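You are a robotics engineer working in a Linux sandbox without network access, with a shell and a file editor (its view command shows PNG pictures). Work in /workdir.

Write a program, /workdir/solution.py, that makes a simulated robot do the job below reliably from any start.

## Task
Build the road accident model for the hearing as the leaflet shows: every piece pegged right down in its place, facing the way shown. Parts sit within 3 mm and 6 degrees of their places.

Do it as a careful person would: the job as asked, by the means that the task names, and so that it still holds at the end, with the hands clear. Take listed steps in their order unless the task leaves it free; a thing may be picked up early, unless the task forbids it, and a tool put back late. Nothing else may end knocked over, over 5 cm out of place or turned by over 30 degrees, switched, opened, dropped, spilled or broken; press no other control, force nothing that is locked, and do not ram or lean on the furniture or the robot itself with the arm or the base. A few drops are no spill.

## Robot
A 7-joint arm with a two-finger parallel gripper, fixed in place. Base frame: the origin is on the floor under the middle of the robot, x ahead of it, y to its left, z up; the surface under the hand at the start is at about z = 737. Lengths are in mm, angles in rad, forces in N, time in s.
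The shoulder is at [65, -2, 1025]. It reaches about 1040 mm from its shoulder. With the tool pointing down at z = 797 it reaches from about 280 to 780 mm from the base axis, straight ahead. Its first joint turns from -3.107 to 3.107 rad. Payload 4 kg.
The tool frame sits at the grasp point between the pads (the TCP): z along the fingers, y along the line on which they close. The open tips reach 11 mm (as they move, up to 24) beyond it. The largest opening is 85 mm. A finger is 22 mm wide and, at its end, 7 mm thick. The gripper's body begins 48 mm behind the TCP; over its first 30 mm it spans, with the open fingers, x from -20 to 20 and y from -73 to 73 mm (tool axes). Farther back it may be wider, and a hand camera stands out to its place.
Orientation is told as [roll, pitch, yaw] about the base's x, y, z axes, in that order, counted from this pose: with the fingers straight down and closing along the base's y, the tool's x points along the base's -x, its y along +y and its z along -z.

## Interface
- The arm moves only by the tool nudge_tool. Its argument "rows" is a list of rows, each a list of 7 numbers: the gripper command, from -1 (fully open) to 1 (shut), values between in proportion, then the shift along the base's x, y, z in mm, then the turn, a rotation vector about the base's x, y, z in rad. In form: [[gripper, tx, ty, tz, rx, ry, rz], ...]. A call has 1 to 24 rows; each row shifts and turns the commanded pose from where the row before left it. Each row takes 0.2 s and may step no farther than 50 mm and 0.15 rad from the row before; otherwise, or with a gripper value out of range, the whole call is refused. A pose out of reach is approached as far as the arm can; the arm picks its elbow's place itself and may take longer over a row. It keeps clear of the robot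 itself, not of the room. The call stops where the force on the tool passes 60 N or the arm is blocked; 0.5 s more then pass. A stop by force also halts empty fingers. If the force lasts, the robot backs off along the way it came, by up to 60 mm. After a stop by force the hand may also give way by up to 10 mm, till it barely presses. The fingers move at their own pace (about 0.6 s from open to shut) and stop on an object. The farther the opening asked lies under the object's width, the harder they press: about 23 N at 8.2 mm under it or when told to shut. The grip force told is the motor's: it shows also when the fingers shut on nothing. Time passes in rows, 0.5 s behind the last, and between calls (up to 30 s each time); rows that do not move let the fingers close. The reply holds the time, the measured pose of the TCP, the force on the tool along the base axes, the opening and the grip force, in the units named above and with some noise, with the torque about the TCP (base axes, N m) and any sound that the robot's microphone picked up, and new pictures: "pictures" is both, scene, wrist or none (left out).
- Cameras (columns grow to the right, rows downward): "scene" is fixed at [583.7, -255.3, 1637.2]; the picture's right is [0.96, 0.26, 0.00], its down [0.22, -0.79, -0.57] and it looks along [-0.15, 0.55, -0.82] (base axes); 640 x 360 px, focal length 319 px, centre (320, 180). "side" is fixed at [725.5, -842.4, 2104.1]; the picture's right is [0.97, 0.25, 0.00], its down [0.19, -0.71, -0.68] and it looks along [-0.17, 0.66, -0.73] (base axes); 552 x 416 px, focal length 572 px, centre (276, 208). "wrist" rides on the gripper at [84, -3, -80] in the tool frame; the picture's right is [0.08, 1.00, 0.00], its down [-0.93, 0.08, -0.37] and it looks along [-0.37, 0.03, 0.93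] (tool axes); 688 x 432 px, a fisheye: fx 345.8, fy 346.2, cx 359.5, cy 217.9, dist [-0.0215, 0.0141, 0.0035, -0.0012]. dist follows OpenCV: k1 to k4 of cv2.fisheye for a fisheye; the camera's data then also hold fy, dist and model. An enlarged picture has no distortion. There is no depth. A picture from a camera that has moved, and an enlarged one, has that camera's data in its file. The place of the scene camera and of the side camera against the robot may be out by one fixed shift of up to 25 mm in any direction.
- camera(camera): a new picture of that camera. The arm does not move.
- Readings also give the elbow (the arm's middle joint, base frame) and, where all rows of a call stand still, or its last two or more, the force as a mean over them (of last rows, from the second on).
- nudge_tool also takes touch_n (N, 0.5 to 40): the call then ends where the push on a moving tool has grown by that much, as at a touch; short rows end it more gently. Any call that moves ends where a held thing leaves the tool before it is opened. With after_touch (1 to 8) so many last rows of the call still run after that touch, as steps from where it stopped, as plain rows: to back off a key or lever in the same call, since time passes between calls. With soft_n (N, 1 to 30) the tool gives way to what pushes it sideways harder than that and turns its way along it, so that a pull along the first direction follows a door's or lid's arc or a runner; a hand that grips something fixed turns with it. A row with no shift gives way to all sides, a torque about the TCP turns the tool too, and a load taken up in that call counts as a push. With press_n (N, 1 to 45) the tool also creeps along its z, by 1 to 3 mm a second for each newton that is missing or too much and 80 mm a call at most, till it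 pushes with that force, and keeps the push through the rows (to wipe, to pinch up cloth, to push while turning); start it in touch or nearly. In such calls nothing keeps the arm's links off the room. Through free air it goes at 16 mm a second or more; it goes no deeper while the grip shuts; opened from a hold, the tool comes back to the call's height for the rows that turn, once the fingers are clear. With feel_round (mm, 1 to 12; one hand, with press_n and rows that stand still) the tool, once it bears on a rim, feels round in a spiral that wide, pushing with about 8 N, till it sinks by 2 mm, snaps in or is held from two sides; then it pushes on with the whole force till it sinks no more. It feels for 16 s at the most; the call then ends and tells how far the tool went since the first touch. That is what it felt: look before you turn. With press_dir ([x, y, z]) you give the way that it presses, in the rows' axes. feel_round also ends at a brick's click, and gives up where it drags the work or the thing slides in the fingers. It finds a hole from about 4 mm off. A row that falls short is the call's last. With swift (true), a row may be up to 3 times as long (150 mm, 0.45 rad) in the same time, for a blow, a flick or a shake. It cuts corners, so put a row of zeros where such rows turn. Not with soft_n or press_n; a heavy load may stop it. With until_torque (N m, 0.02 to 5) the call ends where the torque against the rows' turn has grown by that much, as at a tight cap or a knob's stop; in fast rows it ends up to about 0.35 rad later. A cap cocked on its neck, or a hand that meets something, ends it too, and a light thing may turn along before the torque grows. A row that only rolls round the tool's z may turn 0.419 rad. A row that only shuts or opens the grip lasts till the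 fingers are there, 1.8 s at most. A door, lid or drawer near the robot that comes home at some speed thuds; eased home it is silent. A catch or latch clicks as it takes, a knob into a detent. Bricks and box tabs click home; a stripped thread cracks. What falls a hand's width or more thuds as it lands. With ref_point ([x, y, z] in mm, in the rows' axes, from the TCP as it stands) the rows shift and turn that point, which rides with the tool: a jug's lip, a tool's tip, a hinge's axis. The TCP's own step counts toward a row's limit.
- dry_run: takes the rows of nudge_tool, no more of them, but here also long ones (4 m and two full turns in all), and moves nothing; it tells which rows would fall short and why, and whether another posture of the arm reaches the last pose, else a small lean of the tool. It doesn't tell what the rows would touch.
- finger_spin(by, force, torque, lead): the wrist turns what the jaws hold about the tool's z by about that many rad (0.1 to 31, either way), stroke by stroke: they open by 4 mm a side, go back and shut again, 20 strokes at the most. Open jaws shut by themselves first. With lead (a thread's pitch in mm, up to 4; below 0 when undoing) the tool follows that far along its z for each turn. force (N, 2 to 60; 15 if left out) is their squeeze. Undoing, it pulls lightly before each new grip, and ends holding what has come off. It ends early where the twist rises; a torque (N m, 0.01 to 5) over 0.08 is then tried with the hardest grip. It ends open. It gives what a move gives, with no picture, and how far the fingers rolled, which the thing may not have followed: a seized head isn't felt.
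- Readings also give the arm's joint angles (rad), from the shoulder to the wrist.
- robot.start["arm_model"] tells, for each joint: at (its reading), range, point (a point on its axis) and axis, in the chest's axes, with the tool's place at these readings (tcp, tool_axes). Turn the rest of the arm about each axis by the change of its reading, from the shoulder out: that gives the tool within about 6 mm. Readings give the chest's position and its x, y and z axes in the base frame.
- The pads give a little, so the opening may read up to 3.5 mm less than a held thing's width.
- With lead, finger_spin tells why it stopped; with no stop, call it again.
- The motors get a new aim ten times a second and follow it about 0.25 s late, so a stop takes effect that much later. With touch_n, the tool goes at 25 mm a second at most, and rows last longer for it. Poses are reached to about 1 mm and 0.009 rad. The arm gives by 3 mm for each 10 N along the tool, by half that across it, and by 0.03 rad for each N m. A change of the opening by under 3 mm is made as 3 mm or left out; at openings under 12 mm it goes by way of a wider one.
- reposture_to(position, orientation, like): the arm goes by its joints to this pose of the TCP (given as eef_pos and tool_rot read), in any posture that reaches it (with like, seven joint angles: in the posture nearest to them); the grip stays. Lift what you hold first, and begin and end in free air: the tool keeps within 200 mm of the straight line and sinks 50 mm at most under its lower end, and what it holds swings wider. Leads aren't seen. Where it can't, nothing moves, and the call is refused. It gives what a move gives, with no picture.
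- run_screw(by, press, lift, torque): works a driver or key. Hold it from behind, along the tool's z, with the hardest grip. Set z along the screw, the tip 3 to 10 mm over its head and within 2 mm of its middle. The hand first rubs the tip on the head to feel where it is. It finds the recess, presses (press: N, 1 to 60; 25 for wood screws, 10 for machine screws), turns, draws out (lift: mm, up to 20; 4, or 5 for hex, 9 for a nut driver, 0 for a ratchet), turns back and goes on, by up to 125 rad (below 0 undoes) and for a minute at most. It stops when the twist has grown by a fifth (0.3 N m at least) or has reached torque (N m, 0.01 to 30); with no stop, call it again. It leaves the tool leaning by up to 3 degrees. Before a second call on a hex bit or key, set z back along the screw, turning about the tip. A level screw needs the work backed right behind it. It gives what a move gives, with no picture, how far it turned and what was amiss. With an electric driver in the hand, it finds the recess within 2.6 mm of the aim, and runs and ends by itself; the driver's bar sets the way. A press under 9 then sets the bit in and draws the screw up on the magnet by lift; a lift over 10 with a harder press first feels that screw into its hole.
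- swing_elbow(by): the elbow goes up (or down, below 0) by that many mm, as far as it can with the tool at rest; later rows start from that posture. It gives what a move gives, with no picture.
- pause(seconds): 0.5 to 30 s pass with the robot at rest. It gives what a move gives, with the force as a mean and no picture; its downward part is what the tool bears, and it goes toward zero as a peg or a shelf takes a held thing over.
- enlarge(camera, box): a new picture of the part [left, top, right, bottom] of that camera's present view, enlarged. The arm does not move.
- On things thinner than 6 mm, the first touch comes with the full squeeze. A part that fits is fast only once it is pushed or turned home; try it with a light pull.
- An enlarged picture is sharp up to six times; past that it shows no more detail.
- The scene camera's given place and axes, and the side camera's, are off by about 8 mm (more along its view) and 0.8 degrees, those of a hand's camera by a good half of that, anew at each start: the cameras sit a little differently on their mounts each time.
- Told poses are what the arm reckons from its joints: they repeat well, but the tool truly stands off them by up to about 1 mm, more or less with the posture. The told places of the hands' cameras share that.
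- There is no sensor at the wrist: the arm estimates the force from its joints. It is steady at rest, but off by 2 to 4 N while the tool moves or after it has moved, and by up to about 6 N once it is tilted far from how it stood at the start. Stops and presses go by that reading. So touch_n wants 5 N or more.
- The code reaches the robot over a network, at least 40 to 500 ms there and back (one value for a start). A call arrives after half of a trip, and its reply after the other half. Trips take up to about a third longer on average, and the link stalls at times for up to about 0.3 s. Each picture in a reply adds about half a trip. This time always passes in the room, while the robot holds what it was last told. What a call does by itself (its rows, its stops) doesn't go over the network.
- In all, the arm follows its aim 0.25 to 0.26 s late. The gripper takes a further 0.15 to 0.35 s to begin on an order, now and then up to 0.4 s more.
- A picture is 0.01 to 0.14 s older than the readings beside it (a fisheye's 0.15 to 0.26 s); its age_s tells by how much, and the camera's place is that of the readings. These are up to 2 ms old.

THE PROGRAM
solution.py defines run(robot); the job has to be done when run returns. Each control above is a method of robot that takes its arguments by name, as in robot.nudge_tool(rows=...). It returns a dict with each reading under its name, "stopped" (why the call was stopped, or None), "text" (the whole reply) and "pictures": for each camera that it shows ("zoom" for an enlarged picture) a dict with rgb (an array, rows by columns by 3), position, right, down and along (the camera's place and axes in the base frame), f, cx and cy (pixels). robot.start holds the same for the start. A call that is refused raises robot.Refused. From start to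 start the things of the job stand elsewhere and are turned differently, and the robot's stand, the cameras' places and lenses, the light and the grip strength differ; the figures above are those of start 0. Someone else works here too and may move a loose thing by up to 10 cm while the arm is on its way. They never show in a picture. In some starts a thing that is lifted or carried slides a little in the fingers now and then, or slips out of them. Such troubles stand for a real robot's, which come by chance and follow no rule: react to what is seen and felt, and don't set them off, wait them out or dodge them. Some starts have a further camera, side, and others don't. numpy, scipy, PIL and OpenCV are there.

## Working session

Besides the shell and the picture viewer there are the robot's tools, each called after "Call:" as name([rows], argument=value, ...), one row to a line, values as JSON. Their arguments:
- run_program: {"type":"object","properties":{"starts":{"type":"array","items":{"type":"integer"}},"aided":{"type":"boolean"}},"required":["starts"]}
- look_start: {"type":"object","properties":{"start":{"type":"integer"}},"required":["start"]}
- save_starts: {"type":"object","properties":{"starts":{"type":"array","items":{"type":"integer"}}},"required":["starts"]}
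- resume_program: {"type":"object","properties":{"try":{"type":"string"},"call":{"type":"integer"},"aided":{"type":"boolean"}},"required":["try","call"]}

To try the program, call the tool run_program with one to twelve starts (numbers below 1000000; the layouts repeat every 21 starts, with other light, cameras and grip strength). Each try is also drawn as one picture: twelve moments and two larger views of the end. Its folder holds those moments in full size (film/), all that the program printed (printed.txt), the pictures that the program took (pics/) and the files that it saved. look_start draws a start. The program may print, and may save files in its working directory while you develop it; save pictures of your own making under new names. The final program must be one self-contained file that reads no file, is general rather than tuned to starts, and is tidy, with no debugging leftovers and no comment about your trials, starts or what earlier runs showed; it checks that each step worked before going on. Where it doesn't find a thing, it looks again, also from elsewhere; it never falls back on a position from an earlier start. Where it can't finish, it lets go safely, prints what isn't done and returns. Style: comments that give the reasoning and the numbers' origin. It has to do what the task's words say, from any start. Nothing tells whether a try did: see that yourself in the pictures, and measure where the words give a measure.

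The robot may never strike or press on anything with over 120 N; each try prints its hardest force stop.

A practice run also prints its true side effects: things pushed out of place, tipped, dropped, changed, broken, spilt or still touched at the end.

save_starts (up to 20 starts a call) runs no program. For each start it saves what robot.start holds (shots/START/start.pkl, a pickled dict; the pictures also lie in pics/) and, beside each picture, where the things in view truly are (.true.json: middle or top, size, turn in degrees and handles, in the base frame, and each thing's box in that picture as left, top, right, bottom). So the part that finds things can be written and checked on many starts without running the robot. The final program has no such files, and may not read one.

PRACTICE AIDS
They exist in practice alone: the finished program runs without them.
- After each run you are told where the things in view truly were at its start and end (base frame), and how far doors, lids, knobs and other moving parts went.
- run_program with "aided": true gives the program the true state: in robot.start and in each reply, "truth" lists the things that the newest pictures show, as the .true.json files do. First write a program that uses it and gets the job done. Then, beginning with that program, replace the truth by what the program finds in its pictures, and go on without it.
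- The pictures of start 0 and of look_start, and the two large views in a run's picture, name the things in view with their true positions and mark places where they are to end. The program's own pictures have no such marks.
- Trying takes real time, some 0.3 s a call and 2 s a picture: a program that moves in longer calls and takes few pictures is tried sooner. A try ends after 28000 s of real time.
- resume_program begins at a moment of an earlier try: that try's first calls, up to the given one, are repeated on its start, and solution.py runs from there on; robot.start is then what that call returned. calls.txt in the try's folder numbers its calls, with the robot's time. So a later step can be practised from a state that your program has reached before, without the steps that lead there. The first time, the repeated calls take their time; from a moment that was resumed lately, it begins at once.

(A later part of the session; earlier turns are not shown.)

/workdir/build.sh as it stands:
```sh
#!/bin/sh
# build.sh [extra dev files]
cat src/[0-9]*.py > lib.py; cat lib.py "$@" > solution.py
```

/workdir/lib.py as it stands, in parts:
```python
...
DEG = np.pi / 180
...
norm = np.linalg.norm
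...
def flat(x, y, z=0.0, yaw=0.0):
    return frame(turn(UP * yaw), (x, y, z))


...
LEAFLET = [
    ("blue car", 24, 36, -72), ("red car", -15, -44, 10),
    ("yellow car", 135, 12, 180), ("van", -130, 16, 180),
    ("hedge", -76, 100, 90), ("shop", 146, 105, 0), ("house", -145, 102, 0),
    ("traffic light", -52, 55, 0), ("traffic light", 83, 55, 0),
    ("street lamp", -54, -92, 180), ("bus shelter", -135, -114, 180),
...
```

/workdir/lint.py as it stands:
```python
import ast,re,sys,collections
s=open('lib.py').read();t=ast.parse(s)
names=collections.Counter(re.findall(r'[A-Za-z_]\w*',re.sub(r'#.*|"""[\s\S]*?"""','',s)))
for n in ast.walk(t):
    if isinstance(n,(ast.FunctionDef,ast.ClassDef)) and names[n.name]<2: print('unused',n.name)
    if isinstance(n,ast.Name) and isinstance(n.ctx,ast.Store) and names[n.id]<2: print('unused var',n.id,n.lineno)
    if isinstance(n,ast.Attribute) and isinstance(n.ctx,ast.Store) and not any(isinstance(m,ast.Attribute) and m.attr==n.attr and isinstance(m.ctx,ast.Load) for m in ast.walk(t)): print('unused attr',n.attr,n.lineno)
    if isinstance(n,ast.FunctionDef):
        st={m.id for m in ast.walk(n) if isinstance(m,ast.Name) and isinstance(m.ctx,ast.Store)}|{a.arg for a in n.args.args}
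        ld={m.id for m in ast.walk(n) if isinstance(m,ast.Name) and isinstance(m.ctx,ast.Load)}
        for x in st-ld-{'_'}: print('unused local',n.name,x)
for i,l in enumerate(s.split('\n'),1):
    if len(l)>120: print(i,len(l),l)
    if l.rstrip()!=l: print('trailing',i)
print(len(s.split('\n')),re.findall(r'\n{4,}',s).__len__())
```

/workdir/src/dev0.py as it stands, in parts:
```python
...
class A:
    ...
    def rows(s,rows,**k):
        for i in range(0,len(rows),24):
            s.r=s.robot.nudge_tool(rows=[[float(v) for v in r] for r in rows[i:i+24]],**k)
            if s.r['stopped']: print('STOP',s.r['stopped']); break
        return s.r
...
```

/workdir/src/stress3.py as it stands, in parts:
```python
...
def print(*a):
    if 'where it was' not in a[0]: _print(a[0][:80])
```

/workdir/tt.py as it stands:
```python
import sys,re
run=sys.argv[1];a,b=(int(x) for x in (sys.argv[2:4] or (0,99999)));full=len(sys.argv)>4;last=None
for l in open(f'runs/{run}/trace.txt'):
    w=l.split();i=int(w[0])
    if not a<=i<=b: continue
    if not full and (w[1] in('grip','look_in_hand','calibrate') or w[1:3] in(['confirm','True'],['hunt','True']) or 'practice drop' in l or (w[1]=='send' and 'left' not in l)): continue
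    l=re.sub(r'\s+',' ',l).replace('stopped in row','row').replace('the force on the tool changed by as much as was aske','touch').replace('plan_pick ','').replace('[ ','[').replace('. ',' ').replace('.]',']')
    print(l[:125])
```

Call:
run_program(starts=[117,120,121], aided=true)

```text
start 117: the program ran to its end; ended at 2030 s after 790 calls; force stops 0; side effects: none; picture: runs/024_start117/film.png
truly, at the start (base frame, mm): junction board middle [469.0, 324.0, 759.0], turned -60.0 degrees; blue model car middle [643.0, 17.0, 777.0], turned -52.0 degrees; model van middle [295.0, 563.0, 784.0], turned -46.0 degrees; model hedge middle [353.0, 618.0, 781.0], turned 134.0 degrees; model shop middle [408.0, 671.0, 789.0], turned -46.0 degrees; model traffic light middle [217.0, 616.0, 800.0], turned 66.0 degrees; model street lamp middle [269.0, 665.0, 815.0], turned -46.0 degrees; model tree middle [333.0, 726.0, 804.0], turned 46.0 degrees; yellow model car middle [237.0, 508.0, 777.0], turned -46.0 degrees; red model car middle [705.0, 67.0, 777.0], turned 129.0 degrees; model bus shelter middle [767.0, 118.0, 786.0], turned 129.0 degrees; model house middle [829.0, 168.0, 796.0], turned 129.0 degrees; model traffic light middle [747.0, -17.0, 800.0], turned 113.0 degrees; model tree middle [810.0, 34.0, 804.0], turned -33.0 degrees
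truly, at the end (base frame, mm): junction board middle [469.0, 323.0, 759.0], turned -60.0 degrees; blue model car middle [512.0, 321.0, 777.0], turned -132.0 degrees; model van middle [417.0, 444.0, 784.0], turned 120.0 degrees; model hedge middle [517.0, 439.0, 781.0], turned -150.0 degrees; model shop middle [630.0, 248.0, 789.0], turned -60.0 degrees; model traffic light middle [490.0, 396.0, 800.0], turned -60.0 degrees; model street lamp middle [370.0, 328.0, 815.0], turned 120.0 degrees; model tree middle [424.0, 173.0, 804.0], turned -90.0 degrees; yellow model car middle [547.0, 213.0, 777.0], turned 120.0 degrees; red model car middle [423.0, 314.0, 777.0], turned -50.0 degrees; model bus shelter middle [303.0, 383.0, 786.0], turned 120.0 degrees; model house middle [484.0, 500.0, 796.0], turned -60.0 degrees; model traffic light middle [558.0, 279.0, 800.0], turned -60.0 degrees; model tree middle [455.0, 121.0, 804.0], turned -68.0 degrees; peg board middle [303.0, 612.0, 759.0], turned -46.0 degrees; leaflet middle [726.0, 602.0, 883.0], turned -46.0 degrees
blue car: its pegs do not go in
hedge: its pegs do not go in
The model is built.
cpu 402 calls 791

start 120: the program ran to its end; ended at 1922 s after 839 calls; force stops 0; side effects: none; picture: runs/024_start120/film.png
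truly, at the start (base frame, mm): junction board middle [473.0, 382.0, 750.0], turned -35.0 degrees; blue model car middle [156.0, 440.0, 768.0], turned 142.0 degrees; model van middle [205.0, 503.0, 775.0], turned 142.0 degrees; model hedge middle [255.0, 565.0, 772.0], turned 142.0 degrees; model shop middle [303.0, 625.0, 780.0], turned -38.0 degrees; model traffic light middle [121.0, 544.0, 791.0], turned 148.0 degrees; model street lamp middle [165.0, 600.0, 806.0], turned -35.0 degrees; model tree middle [220.0, 670.0, 795.0], turned -151.0 degrees; yellow model car middle [694.0, 197.0, 768.0], turned 136.0 degrees; red model car middle [637.0, 140.0, 768.0], turned 135.0 degrees; model bus shelter middle [750.0, 254.0, 777.0], turned 135.0 degrees; model house middle [806.0, 311.0, 787.0], turned 135.0 degrees; model traffic light middle [745.0, 118.0, 791.0], turned -37.0 degrees; model tree middle [801.0, 175.0, 795.0], turned 100.0 degrees
truly, at the end (base frame, mm): junction board middle [474.0, 382.0, 750.0], turned -35.0 degrees; blue model car middle [514.0, 398.0, 768.0], turned -107.0 degrees; model van middle [377.0, 470.0, 775.0], turned 145.0 degrees; model hedge middle [469.0, 508.0, 772.0], turned -125.0 degrees; model shop middle [651.0, 381.0, 780.0], turned -35.0 degrees; model traffic light middle [573.0, 380.0, 791.0], turned -35.0 degrees; model street lamp middle [382.0, 346.0, 806.0], turned 145.0 degrees; model tree middle [496.0, 227.0, 795.0], turned 39.0 degrees; yellow model car middle [591.0, 314.0, 768.0], turned 145.0 degrees; red model car middle [436.0, 355.0, 768.0], turned -25.0 degrees; model bus shelter middle [298.0, 367.0, 777.0], turned 145.0 degrees; model house middle [414.0, 549.0, 787.0], turned -35.0 degrees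; model traffic light middle [463.0, 457.0, 791.0], turned -35.0 degrees; model tree middle [546.0, 192.0, 795.0], turned 8.0 degrees; peg board middle [207.0, 552.0, 750.0], turned -39.0 degrees; leaflet middle [641.0, 618.0, 873.0], turned -34.0 degrees
blue car: its pegs do not go in
hedge: its pegs do not go in
traffic light: the arm fell short of its goal
The model is built.
cpu 403 calls 840

start 121: the program ran to its end; ended at 2402 s after 849 calls; force stops 0; side effects: none; picture: runs/024_start121/film.png
truly, at the start (base frame, mm): junction board middle [565.0, 323.0, 750.0], turned -55.0 degrees; blue model car middle [217.0, 447.0, 769.0], turned 124.0 degrees; model van middle [283.0, 492.0, 776.0], turned 124.0 degrees; model hedge middle [349.0, 537.0, 772.0], turned 124.0 degrees; model shop middle [413.0, 580.0, 780.0], turned -56.0 degrees; model traffic light middle [215.0, 557.0, 792.0], turned 125.0 degrees; model street lamp middle [274.0, 597.0, 807.0], turned -56.0 degrees; model tree middle [347.0, 647.0, 795.0], turned 95.0 degrees; yellow model car middle [684.0, 56.0, 769.0], turned -55.0 degrees; red model car middle [619.0, 10.0, 769.0], turned -55.0 degrees; model bus shelter middle [750.0, 102.0, 778.0], turned 125.0 degrees; model house middle [815.0, 149.0, 787.0], turned 125.0 degrees; model traffic light middle [721.0, -31.0, 792.0], turned 78.0 degrees; model tree middle [787.0, 16.0, 795.0], turned 158.0 degrees; peg board middle [734.0, 55.0, 750.0], turned -55.0 degrees
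truly, at the end (base frame, mm): junction board middle [566.0, 323.0, 750.0], turned -55.0 degrees; blue model car middle [609.0, 324.0, 769.0], turned -127.0 degrees; model van middle [505.0, 439.0, 776.0], turned 125.0 degrees; model hedge middle [605.0, 443.0, 772.0], turned 35.0 degrees; model shop middle [732.0, 261.0, 780.0], turned -55.0 degrees; model traffic light middle [658.0, 286.0, 792.0], turned -55.0 degrees; model street lamp middle [467.0, 321.0, 807.0], turned 124.0 degrees; model tree middle [567.0, 120.0, 795.0], turned 20.0 degrees; yellow model car middle [652.0, 219.0, 769.0], turned 124.0 degrees; red model car middle [521.0, 311.0, 769.0], turned -45.0 degrees; model bus shelter middle [395.0, 370.0, 778.0], turned 124.0 degrees; model house middle [567.0, 501.0, 787.0], turned -55.0 degrees; model traffic light middle [581.0, 397.0, 792.0], turned -55.0 degrees; model tree middle [533.0, 169.0, 795.0], turned 138.0 degrees; peg board middle [299.0, 539.0, 750.0], turned -56.0 degrees; leaflet middle [748.0, 591.0, 874.0], turned -49.0 degrees
blue car: its pegs do not go in
hedge: the arm fell short of its goal
traffic light: the arm fell short of its goal
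The model is built.
cpu 463 calls 850
```

```bash
cd /workdir; for r in 117 120 121; do echo == $r; python tt.py 024_start$r 0 75 f | grep -v "grip\|confirm" | cut -c1-115 | head -16; done
```

```text
== 117
3 untangle UNTANGLED 
15 calibrate True [469 325 768] yaw -60 up [-0 0 1] 
31 survey ['[469 325 768] yaw -60 ', '[756 69 769] yaw 129 ', '[302 613 768] yaw 133 '] missing [] 
31 == blue car w34/46 lean 0>0 skew 0 to [24 36] 
31 JOLT 0 [17 -96] 14 
31 == blue car w34/46 lean 0>0 skew 0 to [24 36] 
45 look_in_hand 0.82/0.84 slid [0.4 0.3 -0.4] -0.2 at [-68.6 -54.1 28.9][0 -0.3 -13.8] 
47 look_in_hand 0.81/0.81 slid [0 0 0] -0.0 at [-67.1 -55.4 14.3][0 -0.3 -13.9] 
49 send row 5: touch z806.4 o33.9 ['touch_n'] 
51 look_in_hand 0.79/0.79 slid [-0.2 0 -0.5] -0.2 at [-71.8 -54.8 9.8][-0.3 0.3 -15.2] 
51 press_home MISSED 
55 look_in_hand 0.81/0.84 slid [0 -0 0] -0.0 at [-66.9 -55.5 27.2][0 -0.1 -13.8] 
57 look_in_hand 0.75/0.81 slid [0 -0 -0] 0.0 at [-67.7 -54.5 15.4][0 -0.1 -13.9] 
59 send row 6: touch z805.7 o33.9 ['touch_n'] 
61 look_in_hand 0.79/0.79 slid [0.1 -0 -1 ] -0.1 at [-71.6 -55.7 10.1][-0.3 0.3 -14.3] 
61 press_home MISSED 
== 120
3 untangle UNTANGLED 
16 calibrate True [473 383 758] yaw -35 up [-0 0 1] 
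32 survey ['[473 383 758] yaw -35 ', '[744 206 758] yaw -44 ', '[206 553 758] yaw 142 '] missing [] 
32 == blue car w34/46 lean 0>0 skew 0 to [24 36] 
32 JOLT 0 [-0 -50] 21 
32 == blue car w34/46 lean 0>0 skew 0 to [24 36] 
49 look_in_hand 0.82/0.84 slid [0.5 0.2 0.2] -0.1 at [-34.9 11.2 27.1][0.1 0 -21 ] 
51 look_in_hand 0.82/0.81 slid [0 0 0] -0.0 at [-35.8 10.4 14.8][0.1 0 -20.9] 
53 send row 6: touch z797.9 o34.1 ['touch_n'] 
55 look_in_hand 0.82/0.82 slid [0 0 -0] -0.0 at [-39.8 11.9 9.5][-0.1 0.5 -22 ] 
55 press_home MISSED 
59 look_in_hand 0.82/0.85 slid [0 0 0] 0.0 at [-34.6 10.5 28 ][0.2 -0.1 -21.4] 
61 look_in_hand 0.81/0.82 slid [0 0 0] 0.0 at [-35.3 11.4 14.7][0.2 -0.2 -20.9] 
63 send row 6: touch z797.8 o34.1 ['touch_n'] 
65 look_in_hand 0.80/0.82 slid [0 0 0] -0.0 at [-40.5 11.7 9.5][-0.3 0.3 -21.3] 
65 press_home MISSED 
== 121
13 calibrate True [564 323 759] yaw -55 up [-0 -0 1] 
29 survey ['[564 323 759] yaw -55 ', '[733 56 759] yaw -55 ', '[298 538 758] yaw 124 '] missing [] 
29 == blue car w34/46 lean 0>0 skew 0 to [24 36] 
29 JOLT 0 [74 -13] -2 
29 == blue car w34/46 lean 0>0 skew 0 to [24 36] 
45 look_in_hand 0.85/0.78 slid [0.3 -0.1 0.2] 0.0 at [35.4 -67.1 27.5][-0 -0.2 1.9] 
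47 look_in_hand 0.85/0.73 slid [0 0 0] 0.0 at [34.3 -66.7 15.1][-0.1 -0 1.6] 
49 send row 6: touch z797.3 o34.0 ['touch_n'] 
51 look_in_hand 0.84/0.61 slid [0.2 -0 -3.3] -0.2 at [32.3 -63.9 9.8][-0.1 0.2 0.8] 
51 press_home MISSED 
55 look_in_hand 0.84/0.77 slid [0 0 -0] -0.0 at [35.1 -66.4 27.2][-0.4 0.3 1.7] 
57 look_in_hand 0.82/0.70 slid [0 -0 0] -0.0 at [35.2 -66.3 14 ][-0.1 -0.1 1.7] 
59 send row 6: touch z794.3 o34.0 ['touch_n'] 
61 look_in_hand 0.84/0.63 slid [-0.1 0 -3.5] -0.2 at [35 -62.9 9.8][0.4 0.1 0.5] 
61 press_home MISSED 
65 look_in_hand 0.84/0.75 slid [0 -0 0] 0.0 at [36.1 -66.8 26.3][-0.1 -0.2 1.7] 
```

```bash
cd /workdir && for r in 117 120 121; do echo == $r; grep -A7 "JOLT [48]" runs/024_start$r/trace.txt | grep -v "grip\|confirm\|send" | tr -s ' ' | cut -c1-100; done
```

```text
== 117
272 JOLT 4 [-30. 75.] -17
272 plan_pick == hedge w16/28 lean 0>0 skew 0 to [-76. 100.] 
288 look_in_hand 0.67/0.84 slid [ 0.5 0.3 -1.2] -0.0 at [-13.3 -54. 29. ][ 0.2 -0.2 -163.4]
290 look_in_hand 0.70/0.84 slid [ 0. 0. -0.] -0.0 at [-13.8 -54.6 15.2][ 0.2 -0.2 -163.4]
--
517 JOLT 8 [-28. -45.] -6
517 plan_pick == traffic light w14.0/26 lean 0>0 skew 0 to [83. 55.] 
534 look_in_hand 0.78/0.81 slid [-0.2 0.3 2.1] -0.1 at [-35.3 52.2 26.5][0.3 0.3 6.5]
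536 look_in_hand 0.80/0.82 slid [ 0. -0. 0.] -0.0 at [-35.8 52. 14.4][-0.1 -0.1 5.9]
== 120
274 JOLT 4 [ 83. -37.] 7
274 plan_pick == hedge w16/28 lean 0>0 skew 0 to [-76. 100.] 
291 look_in_hand 0.64/0.83 slid [-0. 0. 0.] 0.0 at [ 3.3 77.2 26.9][ -0.1 0.5 172.5]
293 look_in_hand 0.63/0.78 slid [-0. 0. 0.] 0.0 at [ 3.2 76.9 15. ][ -0.1 0.5 172.5]
--
543 JOLT 8 [-65. -56.] 12
543 plan_pick == traffic light w14.0/26 lean 0>0 skew 0 to [83. 55.] 
570 !! peg_in the arm fell short of its goal
== 121
273 JOLT 4 [-42. -90.] 12
273 plan_pick == hedge w16/28 lean 0>0 skew 0 to [-76. 100.] 
290 !! peg_in the arm fell short of its goal
--
506 JOLT 8 [-98. 7.] -10
506 plan_pick == traffic light w14.0/26 lean 0>0 skew 0 to [83. 55.] 
533 !! peg_in the arm fell short of its goal
```

```bash
cd /workdir && ./build.sh && cmp lib.py solution.py && python lint.py && python -c "import solution" && cp solution.py old/final_a.py && grep -n "open(\|pickle\|truth" solution.py
```

```text
1921 0
```

Call:
run_program(starts=[400,401,402,403,404,405,406,407,408,409,410,411], aided=false)

```text
start 400: the program ran to its end; ended at 888 s after 434 calls; force stops 0; side effects: none; picture: runs/025_start400/film.png
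truly, at the start (base frame, mm): junction board middle [500.0, 357.0, 751.0], turned -33.0 degrees; blue model car middle [630.0, 15.0, 770.0], turned 135.0 degrees; model van middle [266.0, 557.0, 777.0], turned 148.0 degrees; model hedge middle [309.0, 624.0, 773.0], turned 148.0 degrees; model shop middle [349.0, 689.0, 781.0], turned -32.0 degrees; model traffic light middle [178.0, 589.0, 793.0], turned -11.0 degrees; model street lamp middle [215.0, 649.0, 808.0], turned -32.0 degrees; model tree middle [263.0, 724.0, 796.0], turned -83.0 degrees; yellow model car middle [685.0, 72.0, 770.0], turned -44.0 degrees; red model car middle [224.0, 489.0, 770.0], turned -31.0 degrees; model bus shelter middle [741.0, 130.0, 779.0], turned 136.0 degrees; model house middle [796.0, 187.0, 788.0], turned 136.0 degrees; model traffic light middle [737.0, -6.0, 793.0], turned -95.0 degrees; model tree middle [793.0, 52.0, 796.0], turned -2.0 degrees; peg board middle [735.0, 80.0, 751.0], turned -44.0 degrees
truly, at the end (base frame, mm): junction board middle [500.0, 357.0, 751.0], turned -33.0 degrees; blue model car middle [540.0, 374.0, 770.0], turned -105.0 degrees; model van middle [400.0, 442.0, 777.0], turned 147.0 degrees; model hedge middle [491.0, 482.0, 773.0], turned -123.0 degrees; model shop middle [678.0, 362.0, 781.0], turned -33.0 degrees; model traffic light middle [487.0, 432.0, 793.0], turned -33.0 degrees; model street lamp middle [410.0, 317.0, 808.0], turned 147.0 degrees; model tree middle [528.0, 202.0, 796.0], turned 147.0 degrees; yellow model car middle [620.0, 293.0, 770.0], turned 147.0 degrees; red model car middle [463.0, 328.0, 770.0], turned -23.0 degrees; model bus shelter middle [325.0, 336.0, 779.0], turned 147.0 degrees; model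 house middle [435.0, 522.0, 788.0], turned -33.0 degrees; model traffic light middle [599.0, 357.0, 793.0], turned -34.0 degrees; model tree middle [578.0, 170.0, 796.0], turned 75.0 degrees; peg board middle [262.0, 606.0, 751.0], turned -32.0 degrees; peg board middle [735.0, 80.0, 751.0], turned -44.0 degrees
traffic light: stopped in row 6: the held thing left the tool; the commanded pose is now the measured one
traffic light: it is not between the pads
The model is built.

start 401: the program ran to its end; ended at 662 s after 354 calls; force stops 0; side effects: none; picture: runs/025_start401/film.png
truly, at the start (base frame, mm): junction board middle [519.0, 370.0, 740.0], turned -68.0 degrees; blue model car middle [640.0, -9.0, 759.0], turned 144.0 degrees; model van middle [265.0, 570.0, 766.0], turned 152.0 degrees; model hedge middle [301.0, 641.0, 762.0], turned 153.0 degrees; model shop middle [336.0, 709.0, 770.0], turned -27.0 degrees; model traffic light middle [174.0, 594.0, 782.0], turned 76.0 degrees; model street lamp middle [206.0, 657.0, 797.0], turned -27.0 degrees; model tree middle [247.0, 736.0, 785.0], turned 89.0 degrees; yellow model car middle [228.0, 498.0, 759.0], turned 154.0 degrees; red model car middle [686.0, 56.0, 759.0], turned 144.0 degrees; model bus shelter middle [732.0, 122.0, 768.0], turned 145.0 degrees; model house middle [777.0, 188.0, 777.0], turned 145.0 degrees; model traffic light middle [750.0, -13.0, 782.0], turned -148.0 degrees; model tree middle [796.0, 53.0, 785.0], turned -11.0 degrees; peg board middle [256.0, 619.0, 740.0], turned -27.0 degrees
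truly, at the end (base frame, mm): junction board middle [519.0, 370.0, 740.0], turned -68.0 degrees; blue model car middle [562.0, 361.0, 759.0], turned -140.0 degrees; model van middle [486.0, 496.0, 766.0], turned 112.0 degrees; model hedge middle [584.0, 477.0, 762.0], turned -158.0 degrees; model shop middle [668.0, 271.0, 770.0], turned -68.0 degrees; model traffic light middle [551.0, 439.0, 782.0], turned -69.0 degrees; model street lamp middle [422.0, 390.0, 797.0], turned 112.0 degrees; model tree middle [453.0, 228.0, 785.0], turned 71.0 degrees; yellow model car middle [581.0, 249.0, 759.0], turned 112.0 degrees; red model car middle [473.0, 368.0, 759.0], turned -58.0 degrees; model bus shelter middle [363.0, 453.0, 768.0], turned 112.0 degrees; model house middle [561.0, 542.0, 777.0], turned -69.0 degrees; model traffic light middle [601.0, 313.0, 782.0], turned -68.0 degrees; model tree middle [475.0, 172.0, 785.0], turned -37.0 degrees; peg board middle [256.0, 618.0, 740.0], turned -27.0 degrees; leaflet middle [820.0, 546.0, 864.0], turned -44.0 degrees
The model is built.

start 402: the program ran to its end; ended at 674 s after 354 calls; force stops 0; side effects: none; picture: runs/025_start402/film.png
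truly, at the start (base frame, mm): junction board middle [503.0, 358.0, 755.0], turned -40.0 degrees; blue model car middle [721.0, 167.0, 774.0], turned -48.0 degrees; model van middle [662.0, 113.0, 781.0], turned -48.0 degrees; model hedge middle [603.0, 59.0, 777.0], turned -48.0 degrees; model shop middle [546.0, 8.0, 785.0], turned 132.0 degrees; model traffic light middle [739.0, 58.0, 797.0], turned -62.0 degrees; model street lamp middle [686.0, 11.0, 812.0], turned 132.0 degrees; model tree middle [620.0, -49.0, 800.0], turned 117.0 degrees; yellow model car middle [359.0, 670.0, 774.0], turned -46.0 degrees; red model car middle [302.0, 615.0, 774.0], turned -46.0 degrees; model bus shelter middle [245.0, 559.0, 783.0], turned -46.0 degrees; model house middle [187.0, 503.0, 792.0], turned -45.0 degrees; model traffic light middle [252.0, 695.0, 797.0], turned -157.0 degrees; model tree middle [195.0, 639.0, 800.0], turned -137.0 degrees; peg board middle [252.0, 608.0, 755.0], turned 134.0 degrees
truly, at the end (base frame, mm): junction board middle [503.0, 358.0, 755.0], turned -40.0 degrees; blue model car middle [545.0, 370.0, 774.0], turned -112.0 degrees; model van middle [414.0, 455.0, 781.0], turned 139.0 degrees; model hedge middle [510.0, 484.0, 777.0], turned -130.0 degrees; model shop middle [680.0, 341.0, 785.0], turned -40.0 degrees; model traffic light middle [602.0, 347.0, 797.0], turned -41.0 degrees; model street lamp middle [409.0, 330.0, 812.0], turned 139.0 degrees; model tree middle [558.0, 163.0, 800.0], turned -145.0 degrees; yellow model car middle [614.0, 281.0, 774.0], turned 140.0 degrees; red model car middle [463.0, 334.0, 774.0], turned -31.0 degrees; model bus shelter middle [326.0, 358.0, 783.0], turned 139.0 degrees; model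 house middle [458.0, 530.0, 792.0], turned -40.0 degrees; model traffic light middle [499.0, 434.0, 797.0], turned -41.0 degrees; model tree middle [512.0, 202.0, 800.0], turned 140.0 degrees; peg board middle [252.0, 608.0, 755.0], turned 134.0 degrees; peg board middle [653.0, 64.0, 755.0], turned 132.0 degrees
The model is built.

start 403: the program ran to its end; ended at 915 s after 394 calls; force stops 0; side effects: none; picture: runs/025_start403/film.png
truly, at the start (base frame, mm): junction board middle [515.0, 394.0, 748.0], turned -37.0 degrees; blue model car middle [679.0, -8.0, 766.0], turned -14.0 degrees; model van middle [237.0, 563.0, 773.0], turned 138.0 degrees; model hedge middle [291.0, 622.0, 770.0], turned 138.0 degrees; model shop middle [343.0, 679.0, 778.0], turned -42.0 degrees; model traffic light middle [156.0, 610.0, 789.0], turned 61.0 degrees; model street lamp middle [204.0, 663.0, 804.0], turned -42.0 degrees; model tree middle [264.0, 729.0, 793.0], turned 81.0 degrees; yellow model car middle [697.0, 70.0, 766.0], turned -13.0 degrees; red model car middle [184.0, 504.0, 766.0], turned 138.0 degrees; model bus shelter middle [715.0, 148.0, 775.0], turned 167.0 degrees; model house middle [733.0, 226.0, 785.0], turned -14.0 degrees; model traffic light middle [782.0, 30.0, 789.0], turned 68.0 degrees; model tree middle [800.0, 108.0, 793.0], turned -85.0 degrees; peg board middle [242.0, 613.0, 748.0], turned -42.0 degrees
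truly, at the end (base frame, mm): junction board middle [515.0, 395.0, 748.0], turned -37.0 degrees; blue model car middle [555.0, 410.0, 766.0], turned -109.0 degrees; model van middle [420.0, 486.0, 773.0], turned 143.0 degrees; model hedge middle [514.0, 521.0, 770.0], turned -127.0 degrees; model shop middle [692.0, 389.0, 778.0], turned -37.0 degrees; model traffic light middle [506.0, 470.0, 789.0], turned -36.0 degrees; model street lamp middle [422.0, 361.0, 804.0], turned 144.0 degrees; model tree middle [581.0, 203.0, 793.0], turned 145.0 degrees; yellow model car middle [630.0, 324.0, 766.0], turned 143.0 degrees; red model car middle [476.0, 369.0, 766.0], turned -26.0 degrees; model bus shelter middle [338.0, 384.0, 775.0], turned 143.0 degrees; model house middle [460.0, 563.0, 785.0], turned -37.0 degrees; model traffic light middle [614.0, 389.0, 789.0], turned -36.0 degrees; model tree middle [533.0, 239.0, 793.0], turned -141.0 degrees; peg board middle [242.0, 613.0, 748.0], turned -42.0 degrees; leaflet middle [704.0, 623.0, 872.0], turned -48.0 degrees
The model is built.

start 404: the program ran to its end; ended at 869 s after 438 calls; force stops 0; side effects: none; picture: runs/025_start404/film.png
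truly, at the start (base frame, mm): junction board middle [471.0, 406.0, 759.0], turned -49.0 degrees; blue model car middle [131.0, 523.0, 777.0], turned 132.0 degrees; model van middle [190.0, 577.0, 784.0], turned 132.0 degrees; model hedge middle [249.0, 631.0, 781.0], turned 132.0 degrees; model shop middle [305.0, 683.0, 789.0], turned -48.0 degrees; model traffic light middle [113.0, 631.0, 800.0], turned -110.0 degrees; model street lamp middle [165.0, 679.0, 815.0], turned -48.0 degrees; model tree middle [231.0, 739.0, 804.0], turned -9.0 degrees; yellow model car middle [704.0, 107.0, 777.0], turned 127.0 degrees; red model car middle [640.0, 59.0, 777.0], turned 126.0 degrees; model bus shelter middle [767.0, 155.0, 786.0], turned 127.0 degrees; model house middle [831.0, 204.0, 796.0], turned 127.0 degrees; model traffic light middle [743.0, 22.0, 800.0], turned 33.0 degrees; model tree middle [807.0, 70.0, 804.0], turned -170.0 degrees
truly, at the end (base frame, mm): junction board middle [471.0, 406.0, 759.0], turned -49.0 degrees; blue model car middle [514.0, 412.0, 777.0], turned -121.0 degrees; model van middle [398.0, 514.0, 784.0], turned 131.0 degrees; model hedge middle [496.0, 529.0, 781.0], turned -138.0 degrees; model shop middle [644.0, 363.0, 789.0], turned -49.0 degrees; model traffic light middle [479.0, 481.0, 800.0], turned -49.0 degrees; model street lamp middle [374.0, 391.0, 815.0], turned 131.0 degrees; model tree middle [457.0, 250.0, 804.0], turned -77.0 degrees; yellow model car middle [570.0, 312.0, 777.0], turned 131.0 degrees; red model car middle [428.0, 388.0, 777.0], turned -39.0 degrees; model bus shelter middle [297.0, 432.0, 786.0], turned 131.0 degrees; model house middle [452.0, 582.0, 796.0], turned -49.0 degrees;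 model traffic light middle [568.0, 380.0, 800.0], turned -49.0 degrees; model tree middle [497.0, 204.0, 804.0], turned -67.0 degrees; peg board middle [199.0, 626.0, 759.0], turned -47.0 degrees; leaflet middle [735.0, 571.0, 882.0], turned -51.0 degrees
red car: stopped in row 16: the held thing left the tool; the commanded pose is now the measured one
The model is built.

start 405: the program ran to its end; ended at 726 s after 353 calls; force stops 0; side effects: none; picture: runs/025_start405/film.png
truly, at the start (base frame, mm): junction board middle [509.0, 292.0, 750.0], turned -50.0 degrees; blue model car middle [774.0, 163.0, 768.0], turned -36.0 degrees; model van middle [728.0, 98.0, 775.0], turned -37.0 degrees; model hedge middle [681.0, 33.0, 772.0], turned -36.0 degrees; model shop middle [636.0, -29.0, 780.0], turned 145.0 degrees; model traffic light middle [814.0, 60.0, 791.0], turned 151.0 degrees; model street lamp middle [772.0, 3.0, 806.0], turned 144.0 degrees; model tree middle [720.0, -70.0, 795.0], turned 10.0 degrees; yellow model car middle [437.0, 593.0, 768.0], turned -69.0 degrees; red model car middle [362.0, 565.0, 768.0], turned -70.0 degrees; model bus shelter middle [287.0, 538.0, 777.0], turned -70.0 degrees; model house middle [212.0, 510.0, 787.0], turned -70.0 degrees; model traffic light middle [349.0, 658.0, 791.0], turned -64.0 degrees; model tree middle [274.0, 631.0, 795.0], turned -115.0 degrees; peg board middle [729.0, 48.0, 750.0], turned 144.0 degrees
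truly, at the end (base frame, mm): junction board middle [508.0, 290.0, 750.0], turned -51.0 degrees; blue model car middle [551.0, 294.0, 768.0], turned -123.0 degrees; model van middle [438.0, 401.0, 775.0], turned 129.0 degrees; model hedge middle [537.0, 412.0, 772.0], turned -141.0 degrees; model shop middle [678.0, 240.0, 780.0], turned -51.0 degrees; model traffic light middle [518.0, 365.0, 791.0], turned -51.0 degrees; model street lamp middle [409.0, 279.0, 806.0], turned 129.0 degrees; model tree middle [525.0, 88.0, 795.0], turned 55.0 degrees; yellow model car middle [602.0, 193.0, 768.0], turned 129.0 degrees; red model car middle [464.0, 274.0, 768.0], turned -41.0 degrees; model bus shelter middle [334.0, 323.0, 777.0], turned 129.0 degrees; model house middle [496.0, 467.0, 787.0], turned -51.0 degrees; model traffic light middle [603.0, 260.0, 791.0], turned -51.0 degrees; model tree middle [487.0, 134.0, 795.0], turned -111.0 degrees; peg board middle [314.0, 580.0, 750.0], turned 110.0 degrees; peg board middle [729.0, 48.0, 750.0], turned 144.0 degrees
The model is built.

start 406: the program ran to its end; ended at 719 s after 361 calls; force stops 0; side effects: none; picture: runs/025_start406/film.png
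truly, at the start (base frame, mm): junction board middle [520.0, 372.0, 742.0], turned -46.0 degrees; blue model car middle [605.0, 36.0, 760.0], turned -45.0 degrees; model van middle [257.0, 536.0, 767.0], turned 147.0 degrees; model hedge middle [300.0, 603.0, 764.0], turned 147.0 degrees; model shop middle [342.0, 667.0, 772.0], turned -33.0 degrees; model traffic light middle [169.0, 569.0, 783.0], turned -59.0 degrees; model street lamp middle [207.0, 628.0, 798.0], turned -33.0 degrees; model tree middle [256.0, 703.0, 787.0], turned 129.0 degrees; yellow model car middle [213.0, 468.0, 760.0], turned -34.0 degrees; red model car middle [662.0, 92.0, 760.0], turned 134.0 degrees; model bus shelter middle [720.0, 148.0, 769.0], turned 135.0 degrees; model house middle [777.0, 204.0, 779.0], turned 134.0 degrees; model traffic light middle [712.0, 12.0, 783.0], turned 178.0 degrees; model tree middle [770.0, 68.0, 787.0], turned 149.0 degrees; peg board middle [712.0, 99.0, 742.0], turned -46.0 degrees
truly, at the end (base frame, mm): junction board middle [518.0, 370.0, 742.0], turned -47.0 degrees; blue model car middle [561.0, 377.0, 760.0], turned -119.0 degrees; model van middle [441.0, 475.0, 767.0], turned 133.0 degrees; model hedge middle [539.0, 494.0, 764.0], turned -137.0 degrees; model shop middle [692.0, 333.0, 772.0], turned -47.0 degrees; model traffic light middle [523.0, 445.0, 783.0], turned -46.0 degrees; model street lamp middle [421.0, 353.0, 798.0], turned 133.0 degrees; model tree middle [551.0, 169.0, 787.0], turned 117.0 degrees; yellow model car middle [619.0, 280.0, 760.0], turned 133.0 degrees; red model car middle [476.0, 351.0, 760.0], turned -37.0 degrees; model bus shelter middle [343.0, 390.0, 769.0], turned 133.0 degrees; model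 house middle [493.0, 545.0, 779.0], turned -47.0 degrees; model traffic light middle [615.0, 347.0, 783.0], turned -47.0 degrees; model tree middle [509.0, 213.0, 787.0], turned 162.0 degrees; peg board middle [253.0, 586.0, 742.0], turned -33.0 degrees; leaflet middle [633.0, 647.0, 865.0], turned -41.0 degrees
The model is built.

start 407: the program ran to its end; ended at 732 s after 362 calls; force stops 0; side effects: none; picture: runs/025_start407/film.png
truly, at the start (base frame, mm): junction board middle [466.0, 362.0, 746.0], turned -64.0 degrees; blue model car middle [638.0, 75.0, 765.0], turned -48.0 degrees; model van middle [186.0, 559.0, 772.0], turned 114.0 degrees; model hedge middle [259.0, 591.0, 768.0], turned 114.0 degrees; model shop middle [329.0, 621.0, 776.0], turned -66.0 degrees; model traffic light middle [131.0, 635.0, 788.0], turned -172.0 degrees; model street lamp middle [196.0, 664.0, 803.0], turned -66.0 degrees; model tree middle [277.0, 699.0, 791.0], turned 99.0 degrees; yellow model car middle [697.0, 129.0, 765.0], turned -48.0 degrees; red model car middle [112.0, 527.0, 765.0], turned 114.0 degrees; model bus shelter middle [757.0, 182.0, 774.0], turned 132.0 degrees; model house middle [817.0, 235.0, 783.0], turned 132.0 degrees; model traffic light middle [743.0, 47.0, 788.0], turned 120.0 degrees; model tree middle [803.0, 100.0, 791.0], turned 51.0 degrees; peg board middle [747.0, 133.0, 746.0], turned -48.0 degrees
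truly, at the end (base frame, mm): junction board middle [467.0, 362.0, 746.0], turned -65.0 degrees; blue model car middle [509.0, 356.0, 765.0], turned -137.0 degrees; model van middle [426.0, 486.0, 772.0], turned 116.0 degrees; model hedge middle [525.0, 473.0, 768.0], turned -155.0 degrees; model shop middle [621.0, 274.0, 776.0], turned -64.0 degrees; model traffic light middle [494.0, 432.0, 788.0], turned -65.0 degrees; model street lamp middle [369.0, 375.0, 803.0], turned 115.0 degrees; model tree middle [436.0, 161.0, 791.0], turned -153.0 degrees; yellow model car middle [536.0, 245.0, 765.0], turned 116.0 degrees; red model car middle [421.0, 356.0, 765.0], turned -55.0 degrees; model bus shelter middle [306.0, 435.0, 774.0], turned 115.0 degrees; model house middle [497.0, 536.0, 783.0], turned -65.0 degrees; model traffic light middle [552.0, 311.0, 788.0], turned -66.0 degrees; model tree middle [411.0, 215.0, 791.0], turned -95.0 degrees; peg board middle [211.0, 603.0, 746.0], turned -66.0 degrees; leaflet middle [713.0, 597.0, 870.0], turned -34.0 degrees
The model is built.

start 408: the program ran to its end; ended at 728 s after 384 calls; force stops 0; side effects: none; picture: runs/025_start408/film.png
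truly, at the start (base frame, mm): junction board middle [521.0, 396.0, 748.0], turned -26.0 degrees; blue model car middle [830.0, 228.0, 766.0], turned -58.0 degrees; model van middle [762.0, 186.0, 773.0], turned -58.0 degrees; model hedge middle [694.0, 144.0, 770.0], turned -58.0 degrees; model shop middle [629.0, 104.0, 778.0], turned 121.0 degrees; model traffic light middle [827.0, 119.0, 789.0], turned -131.0 degrees; model street lamp middle [767.0, 81.0, 804.0], turned 122.0 degrees; model tree middle [691.0, 34.0, 793.0], turned 108.0 degrees; yellow model car middle [286.0, 573.0, 766.0], turned -30.0 degrees; red model car middle [326.0, 642.0, 766.0], turned -30.0 degrees; model bus shelter middle [246.0, 503.0, 775.0], turned -30.0 degrees; model house middle [206.0, 434.0, 785.0], turned 151.0 degrees; model traffic light middle [216.0, 636.0, 789.0], turned 121.0 degrees; model tree middle [176.0, 566.0, 793.0], turned 170.0 degrees; peg board middle [240.0, 553.0, 748.0], turned 150.0 degrees
truly, at the end (base frame, mm): junction board middle [521.0, 396.0, 748.0], turned -26.0 degrees; blue model car middle [558.0, 418.0, 766.0], turned -98.0 degrees; model van middle [411.0, 468.0, 773.0], turned 154.0 degrees; model hedge middle [496.0, 519.0, 770.0], turned -116.0 degrees; model shop middle [696.0, 422.0, 778.0], turned -26.0 degrees; model traffic light middle [619.0, 408.0, 789.0], turned -26.0 degrees; model street lamp middle [435.0, 345.0, 804.0], turned 155.0 degrees; model tree middle [621.0, 220.0, 793.0], turned 142.0 degrees; yellow model car middle [647.0, 347.0, 766.0], turned 154.0 degrees; red model car middle [487.0, 363.0, 766.0], turned -16.0 degrees; model bus shelter middle [349.0, 354.0, 775.0], turned 154.0 degrees; model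 house middle [436.0, 552.0, 785.0], turned -26.0 degrees; model traffic light middle [498.0, 469.0, 789.0], turned -26.0 degrees; model tree middle [567.0, 246.0, 793.0], turned -174.0 degrees; peg board middle [240.0, 553.0, 748.0], turned 150.0 degrees; leaflet middle [698.0, 624.0, 872.0], turned -40.0 degrees
The model is built.

start 409: the program ran to its end; ended at 812 s after 357 calls; force stops 0; side effects: none; picture: runs/025_start409/film.png
truly, at the start (base frame, mm): junction board middle [519.0, 290.0, 756.0], turned -53.0 degrees; blue model car middle [797.0, 143.0, 774.0], turned -40.0 degrees; model van middle [745.0, 82.0, 781.0], turned -40.0 degrees; model hedge middle [694.0, 21.0, 778.0], turned -40.0 degrees; model shop middle [644.0, -37.0, 786.0], turned 140.0 degrees; model traffic light middle [828.0, 38.0, 797.0], turned -89.0 degrees; model street lamp middle [783.0, -16.0, 812.0], turned 140.0 degrees; yellow model car middle [329.0, 542.0, 774.0], turned -69.0 degrees; red model car middle [403.0, 571.0, 774.0], turned -69.0 degrees; model bus shelter middle [254.0, 513.0, 783.0], turned -69.0 degrees; model house middle [179.0, 484.0, 793.0], turned -69.0 degrees; model traffic light middle [314.0, 635.0, 797.0], turned -67.0 degrees; model tree middle [239.0, 606.0, 801.0], turned -17.0 degrees
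truly, at the end (base frame, mm): junction board middle [520.0, 290.0, 756.0], turned -53.0 degrees; blue model car middle [563.0, 292.0, 774.0], turned -125.0 degrees; model van middle [454.0, 403.0, 781.0], turned 127.0 degrees; model hedge middle [554.0, 411.0, 778.0], turned -143.0 degrees; model shop middle [688.0, 235.0, 786.0], turned -53.0 degrees; model traffic light middle [613.0, 257.0, 797.0], turned -53.0 degrees; model street lamp middle [420.0, 284.0, 812.0], turned 127.0 degrees; model tree middle [529.0, 88.0, 801.0], turned -69.0 degrees; yellow model car middle [610.0, 189.0, 774.0], turned 127.0 degrees; red model car middle [475.0, 276.0, 774.0], turned -43.0 degrees; model bus shelter middle [347.0, 330.0, 783.0], turned 127.0 degrees; model house middle [514.0, 467.0, 793.0], turned -52.0 degrees; model traffic light middle [533.0, 365.0, 797.0], turned -53.0 degrees; model tree middle [493.0, 135.0, 801.0], turned 171.0 degrees; peg board middle [280.0, 555.0, 756.0], turned 111.0 degrees
The model is built.

start 410: the program ran to its end; ended at 683 s after 362 calls; force stops 0; side effects: none; picture: runs/025_start410/film.png
truly, at the start (base frame, mm): junction board middle [536.0, 337.0, 745.0], turned -45.0 degrees; blue model car middle [638.0, -70.0, 763.0], turned 151.0 degrees; model van middle [268.0, 501.0, 770.0], turned 143.0 degrees; model hedge middle [315.0, 565.0, 767.0], turned 143.0 degrees; model shop middle [361.0, 626.0, 775.0], turned -36.0 degrees; model traffic light middle [182.0, 540.0, 786.0], turned 50.0 degrees; model street lamp middle [224.0, 597.0, 801.0], turned -37.0 degrees; model tree middle [277.0, 668.0, 790.0], turned -149.0 degrees; yellow model car middle [220.0, 437.0, 763.0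], turned 144.0 degrees; red model car middle [676.0, 0.0, 763.0], turned 152.0 degrees; model bus shelter middle [714.0, 71.0, 772.0], turned 151.0 degrees; model house middle [752.0, 141.0, 782.0], turned 152.0 degrees; model traffic light middle [748.0, -61.0, 786.0], turned 169.0 degrees; model tree middle [786.0, 10.0, 790.0], turned -166.0 degrees; peg board middle [722.0, 21.0, 745.0], turned -28.0 degrees
truly, at the end (base frame, mm): junction board middle [536.0, 337.0, 745.0], turned -45.0 degrees; blue model car middle [578.0, 345.0, 763.0], turned -117.0 degrees; model van middle [455.0, 440.0, 770.0], turned 135.0 degrees; model hedge middle [553.0, 461.0, 767.0], turned -135.0 degrees; model shop middle [711.0, 305.0, 775.0], turned -45.0 degrees; model traffic light middle [538.0, 413.0, 786.0], turned -45.0 degrees; model street lamp middle [439.0, 316.0, 801.0], turned 135.0 degrees; model tree middle [574.0, 137.0, 790.0], turned 133.0 degrees; yellow model car middle [640.0, 250.0, 763.0], turned 135.0 degrees; red model car middle [494.0, 317.0, 763.0], turned -35.0 degrees; model bus shelter middle [360.0, 351.0, 772.0], turned 135.0 degrees; model house middle [505.0, 512.0, 782.0], turned -45.0 degrees; model traffic light middle [633.0, 317.0, 786.0], turned -45.0 degrees; model tree middle [531.0, 180.0, 790.0], turned 134.0 degrees; peg board middle [268.0, 551.0, 745.0], turned -37.0 degrees; leaflet middle [738.0, 572.0, 868.0], turned -55.0 degrees
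The model is built.

start 411: the program ran to its end; ended at 809 s after 405 calls; force stops 0; side effects: none; picture: runs/025_start411/film.png
truly, at the start (base frame, mm): junction board middle [469.0, 324.0, 752.0], turned -60.0 degrees; blue model car middle [643.0, 17.0, 770.0], turned -52.0 degrees; model van middle [295.0, 563.0, 777.0], turned -46.0 degrees; model hedge middle [353.0, 618.0, 774.0], turned 134.0 degrees; model shop middle [408.0, 671.0, 782.0], turned -46.0 degrees; model traffic light middle [217.0, 616.0, 793.0], turned 66.0 degrees; model street lamp middle [269.0, 665.0, 808.0], turned -46.0 degrees; model tree middle [333.0, 726.0, 797.0], turned 46.0 degrees; yellow model car middle [237.0, 508.0, 770.0], turned -46.0 degrees; red model car middle [705.0, 67.0, 770.0], turned 129.0 degrees; model bus shelter middle [767.0, 118.0, 779.0], turned 129.0 degrees; model house middle [829.0, 168.0, 789.0], turned 129.0 degrees; model traffic light middle [747.0, -17.0, 793.0], turned 113.0 degrees; model tree middle [810.0, 34.0, 797.0], turned -33.0 degrees; peg board middle [303.0, 612.0, 752.0], turned -46.0 degrees
truly, at the end (base frame, mm): junction board middle [469.0, 324.0, 752.0], turned -60.0 degrees; blue model car middle [512.0, 321.0, 770.0], turned -132.0 degrees; model van middle [418.0, 444.0, 777.0], turned 121.0 degrees; model hedge middle [517.0, 440.0, 774.0], turned -149.0 degrees; model shop middle [630.0, 249.0, 782.0], turned -60.0 degrees; model traffic light middle [490.0, 396.0, 793.0], turned -60.0 degrees; model street lamp middle [370.0, 329.0, 808.0], turned 121.0 degrees; model tree middle [424.0, 173.0, 797.0], turned -35.0 degrees; yellow model car middle [547.0, 213.0, 770.0],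 turned 121.0 degrees; red model car middle [423.0, 315.0, 770.0], turned -50.0 degrees; model bus shelter middle [303.0, 383.0, 779.0], turned 120.0 degrees; model house middle [484.0, 500.0, 789.0], turned -59.0 degrees; model traffic light middle [558.0, 279.0, 793.0], turned -59.0 degrees; model tree middle [455.0, 121.0, 797.0], turned 19.0 degrees; peg board middle [303.0, 612.0, 752.0], turned -46.0 degrees
shop: it is not between the pads
The model is built.
```

```bash
cd /workdir; cat > meas.py <<'E'
from lib import *
import sys
ORDER=['blue car','van','hedge','shop','traffic light','street lamp','tree','yellow car','red car','bus shelter','house','traffic light','tree']
Z={'blue car':18.5,'red car':18.5,'yellow car':18.5,'van':25.5,'hedge':22,'shop':30,'house':37,'bus shelter':27.5,'traffic light':41.5,'street lamp':56.5,'tree':45}
for line in open(sys.argv[1]):
    s,rest=line.split(':');V=np.array(rest.replace(';',' ').split(),float).reshape(14,4);b=V[0];rows=[];used=set()
    for name,v in zip(ORDER,V[1:]):
        o=[(norm((flat(*b[:2],0,b[3]*DEG)@flat(x,y,0,f*DEG)@flat(0,-{'shop':3.5,'street lamp':9}.get(n,0)))[:2,3]-v[:2]),f,k) for k,(n,x,y,f) in enumerate(LEAFLET) if n==name]
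        d,f,k=min(o);used.add(k);per={'tree':1e-6,'hedge':180}.get(name,360)
        rows.append((d,abs((v[3]-b[3]-f+per/2)%per-per/2),abs(v[2]-b[2]-Z[name])))
    print(s,len(used),'worst mm, deg, z:',np.max(rows,0).round(1))
E
cat > end025.txt <<'E'
400: 500 357 751 -33;540 374 770 -105;400 442 777 147;491 482 773 -123;678 362 781 -33;487 432 793 -33;410 317 808 147;528 202 796 147;620 293 770 147;463 328 770 -23;325 336 779 147;435 522 788 -33;599 357 793 -34;578 170 796 75
401: 519 370 740 -68;562 361 759 -140;486 496 766 112;584 477 762 -158;668 271 770 -68;551 439 782 -69;422 390 797 112;453 228 785 71;581 249 759 112;473 368 759 -58;363 453 768 112;561 542 777 -69;601 313 782 -68;475 172 785 -37
402: 503 358 755 -40;545 370 774 -112;414 455 781 139;510 484 777 -130;680 341 785 -40;602 347 797 -41;409 330 812 139;558 163 800 -145;614 281 774 140;463 334 774 -31;326 358 783 139;458 530 792 -40;499 434 797 -41;512 202 800 140
403: 515 395 748 -37;555 410 766 -109;420 486 773 143;514 521 770 -127;692 389 778 -37;506 470 789 -36;422 361 804 144;581 203 793 145;630 324 766 143;476 369 766 -26;338 384 775 143;460 563 785 -37;614 389 789 -36;533 239 793 -141
404: 471 406 759 -49;514 412 777 -121;398 514 784 131;496 529 781 -138;644 363 789 -49;479 481 800 -49;374 391 815 131;457 250 804 -77;570 312 777 131;428 388 777 -39;297 432 786 131;452 582 796 -49;568 380 800 -49;497 204 804 -67
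405: 508 290 750 -51;551 294 768 -123;438 401 775 129;537 412 772 -141;678 240 780 -51;518 365 791 -51;409 279 806 129;525 88 795 55;602 193 768 129;464 274 768 -41;334 323 777 129;496 467 787 -51;603 260 791 -51;487 134 795 -111
406: 518 370 742 -47;561 377 760 -119;441 475 767 133;539 494 764 -137;692 333 772 -47;523 445 783 -46;421 353 798 133;551 169 787 117;619 280 760 133;476 351 760 -37;343 390 769 133;493 545 779 -47;615 347 783 -47;509 213 787 162
407: 467 362 746 -65;509 356 765 -137;426 486 772 116;525 473 768 -155;621 274 776 -64;494 432 788 -65;369 375 803 115;436 161 791 -153;536 245 765 116;421 356 765 -55;306 435 774 115;497 536 783 -65;552 311 788 -66;411 215 791 -95
408: 521 396 748 -26;558 418 766 -98;411 468 773 154;496 519 770 -116;696 422 778 -26;619 408 789 -26;435 345 804 155;621 220 793 142;647 347 766 154;487 363 766 -16;349 354 775 154;436 552 785 -26;498 469 789 -26;567 246 793 -174
409: 520 290 756 -53;563 292 774 -125;454 403 781 127;554 411 778 -143;688 235 786 -53;613 257 797 -53;420 284 812 127;529 88 801 -69;610 189 774 127;475 276 774 -43;347 330 783 127;514 467 793 -52;533 365 797 -53;493 135 801 171
410: 536 337 745 -45;578 345 763 -117;455 440 770 135;553 461 767 -135;711 305 775 -45;538 413 786 -45;439 316 801 135;574 137 790 133;640 250 763 135;494 317 763 -35;360 351 772 135;505 512 782 -45;633 317 786 -45;531 180 790 134
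411: 469 324 752 -60;512 321 770 -132;418 444 777 121;517 440 774 -149;630 249 782 -60;490 396 793 -60;370 329 808 121;424 173 797 -35;547 213 770 121;423 315 770 -50;303 383 779 120;484 500 789 -59;558 279 793 -59;455 121 797 19
E
python meas.py end025.txt; ls runs/025_start406/pics | wc -l; ls runs/025_start406/film
```

```text
400 13 worst mm, deg, z: [1.2 1.  0.5]
401 13 worst mm, deg, z: [1.9 1.  0.5]
402 13 worst mm, deg, z: [1.2 1.  0.5]
403 13 worst mm, deg, z: [1.3 1.  0.5]
404 13 worst mm, deg, z: [1.9 1.  0.5]
405 13 worst mm, deg, z: [0.9 0.  0.5]
406 13 worst mm, deg, z: [1.8 1.  0.5]
407 13 worst mm, deg, z: [1.9 1.  0.5]
408 13 worst mm, deg, z: [1.5 1.  0.5]
409 13 worst mm, deg, z: [1.5 1.  0.5]
410 13 worst mm, deg, z: [0.9 0.  0.5]
411 13 worst mm, deg, z: [1.  1.  0.5]
248
00_0s.png
01_21s.png
02_50s.png
03_110s.png
04_138s.png
05_177s.png
06_239s.png
07_299s.png
08_376s.png
09_491s.png
10_610s.png
11_719s.png
```

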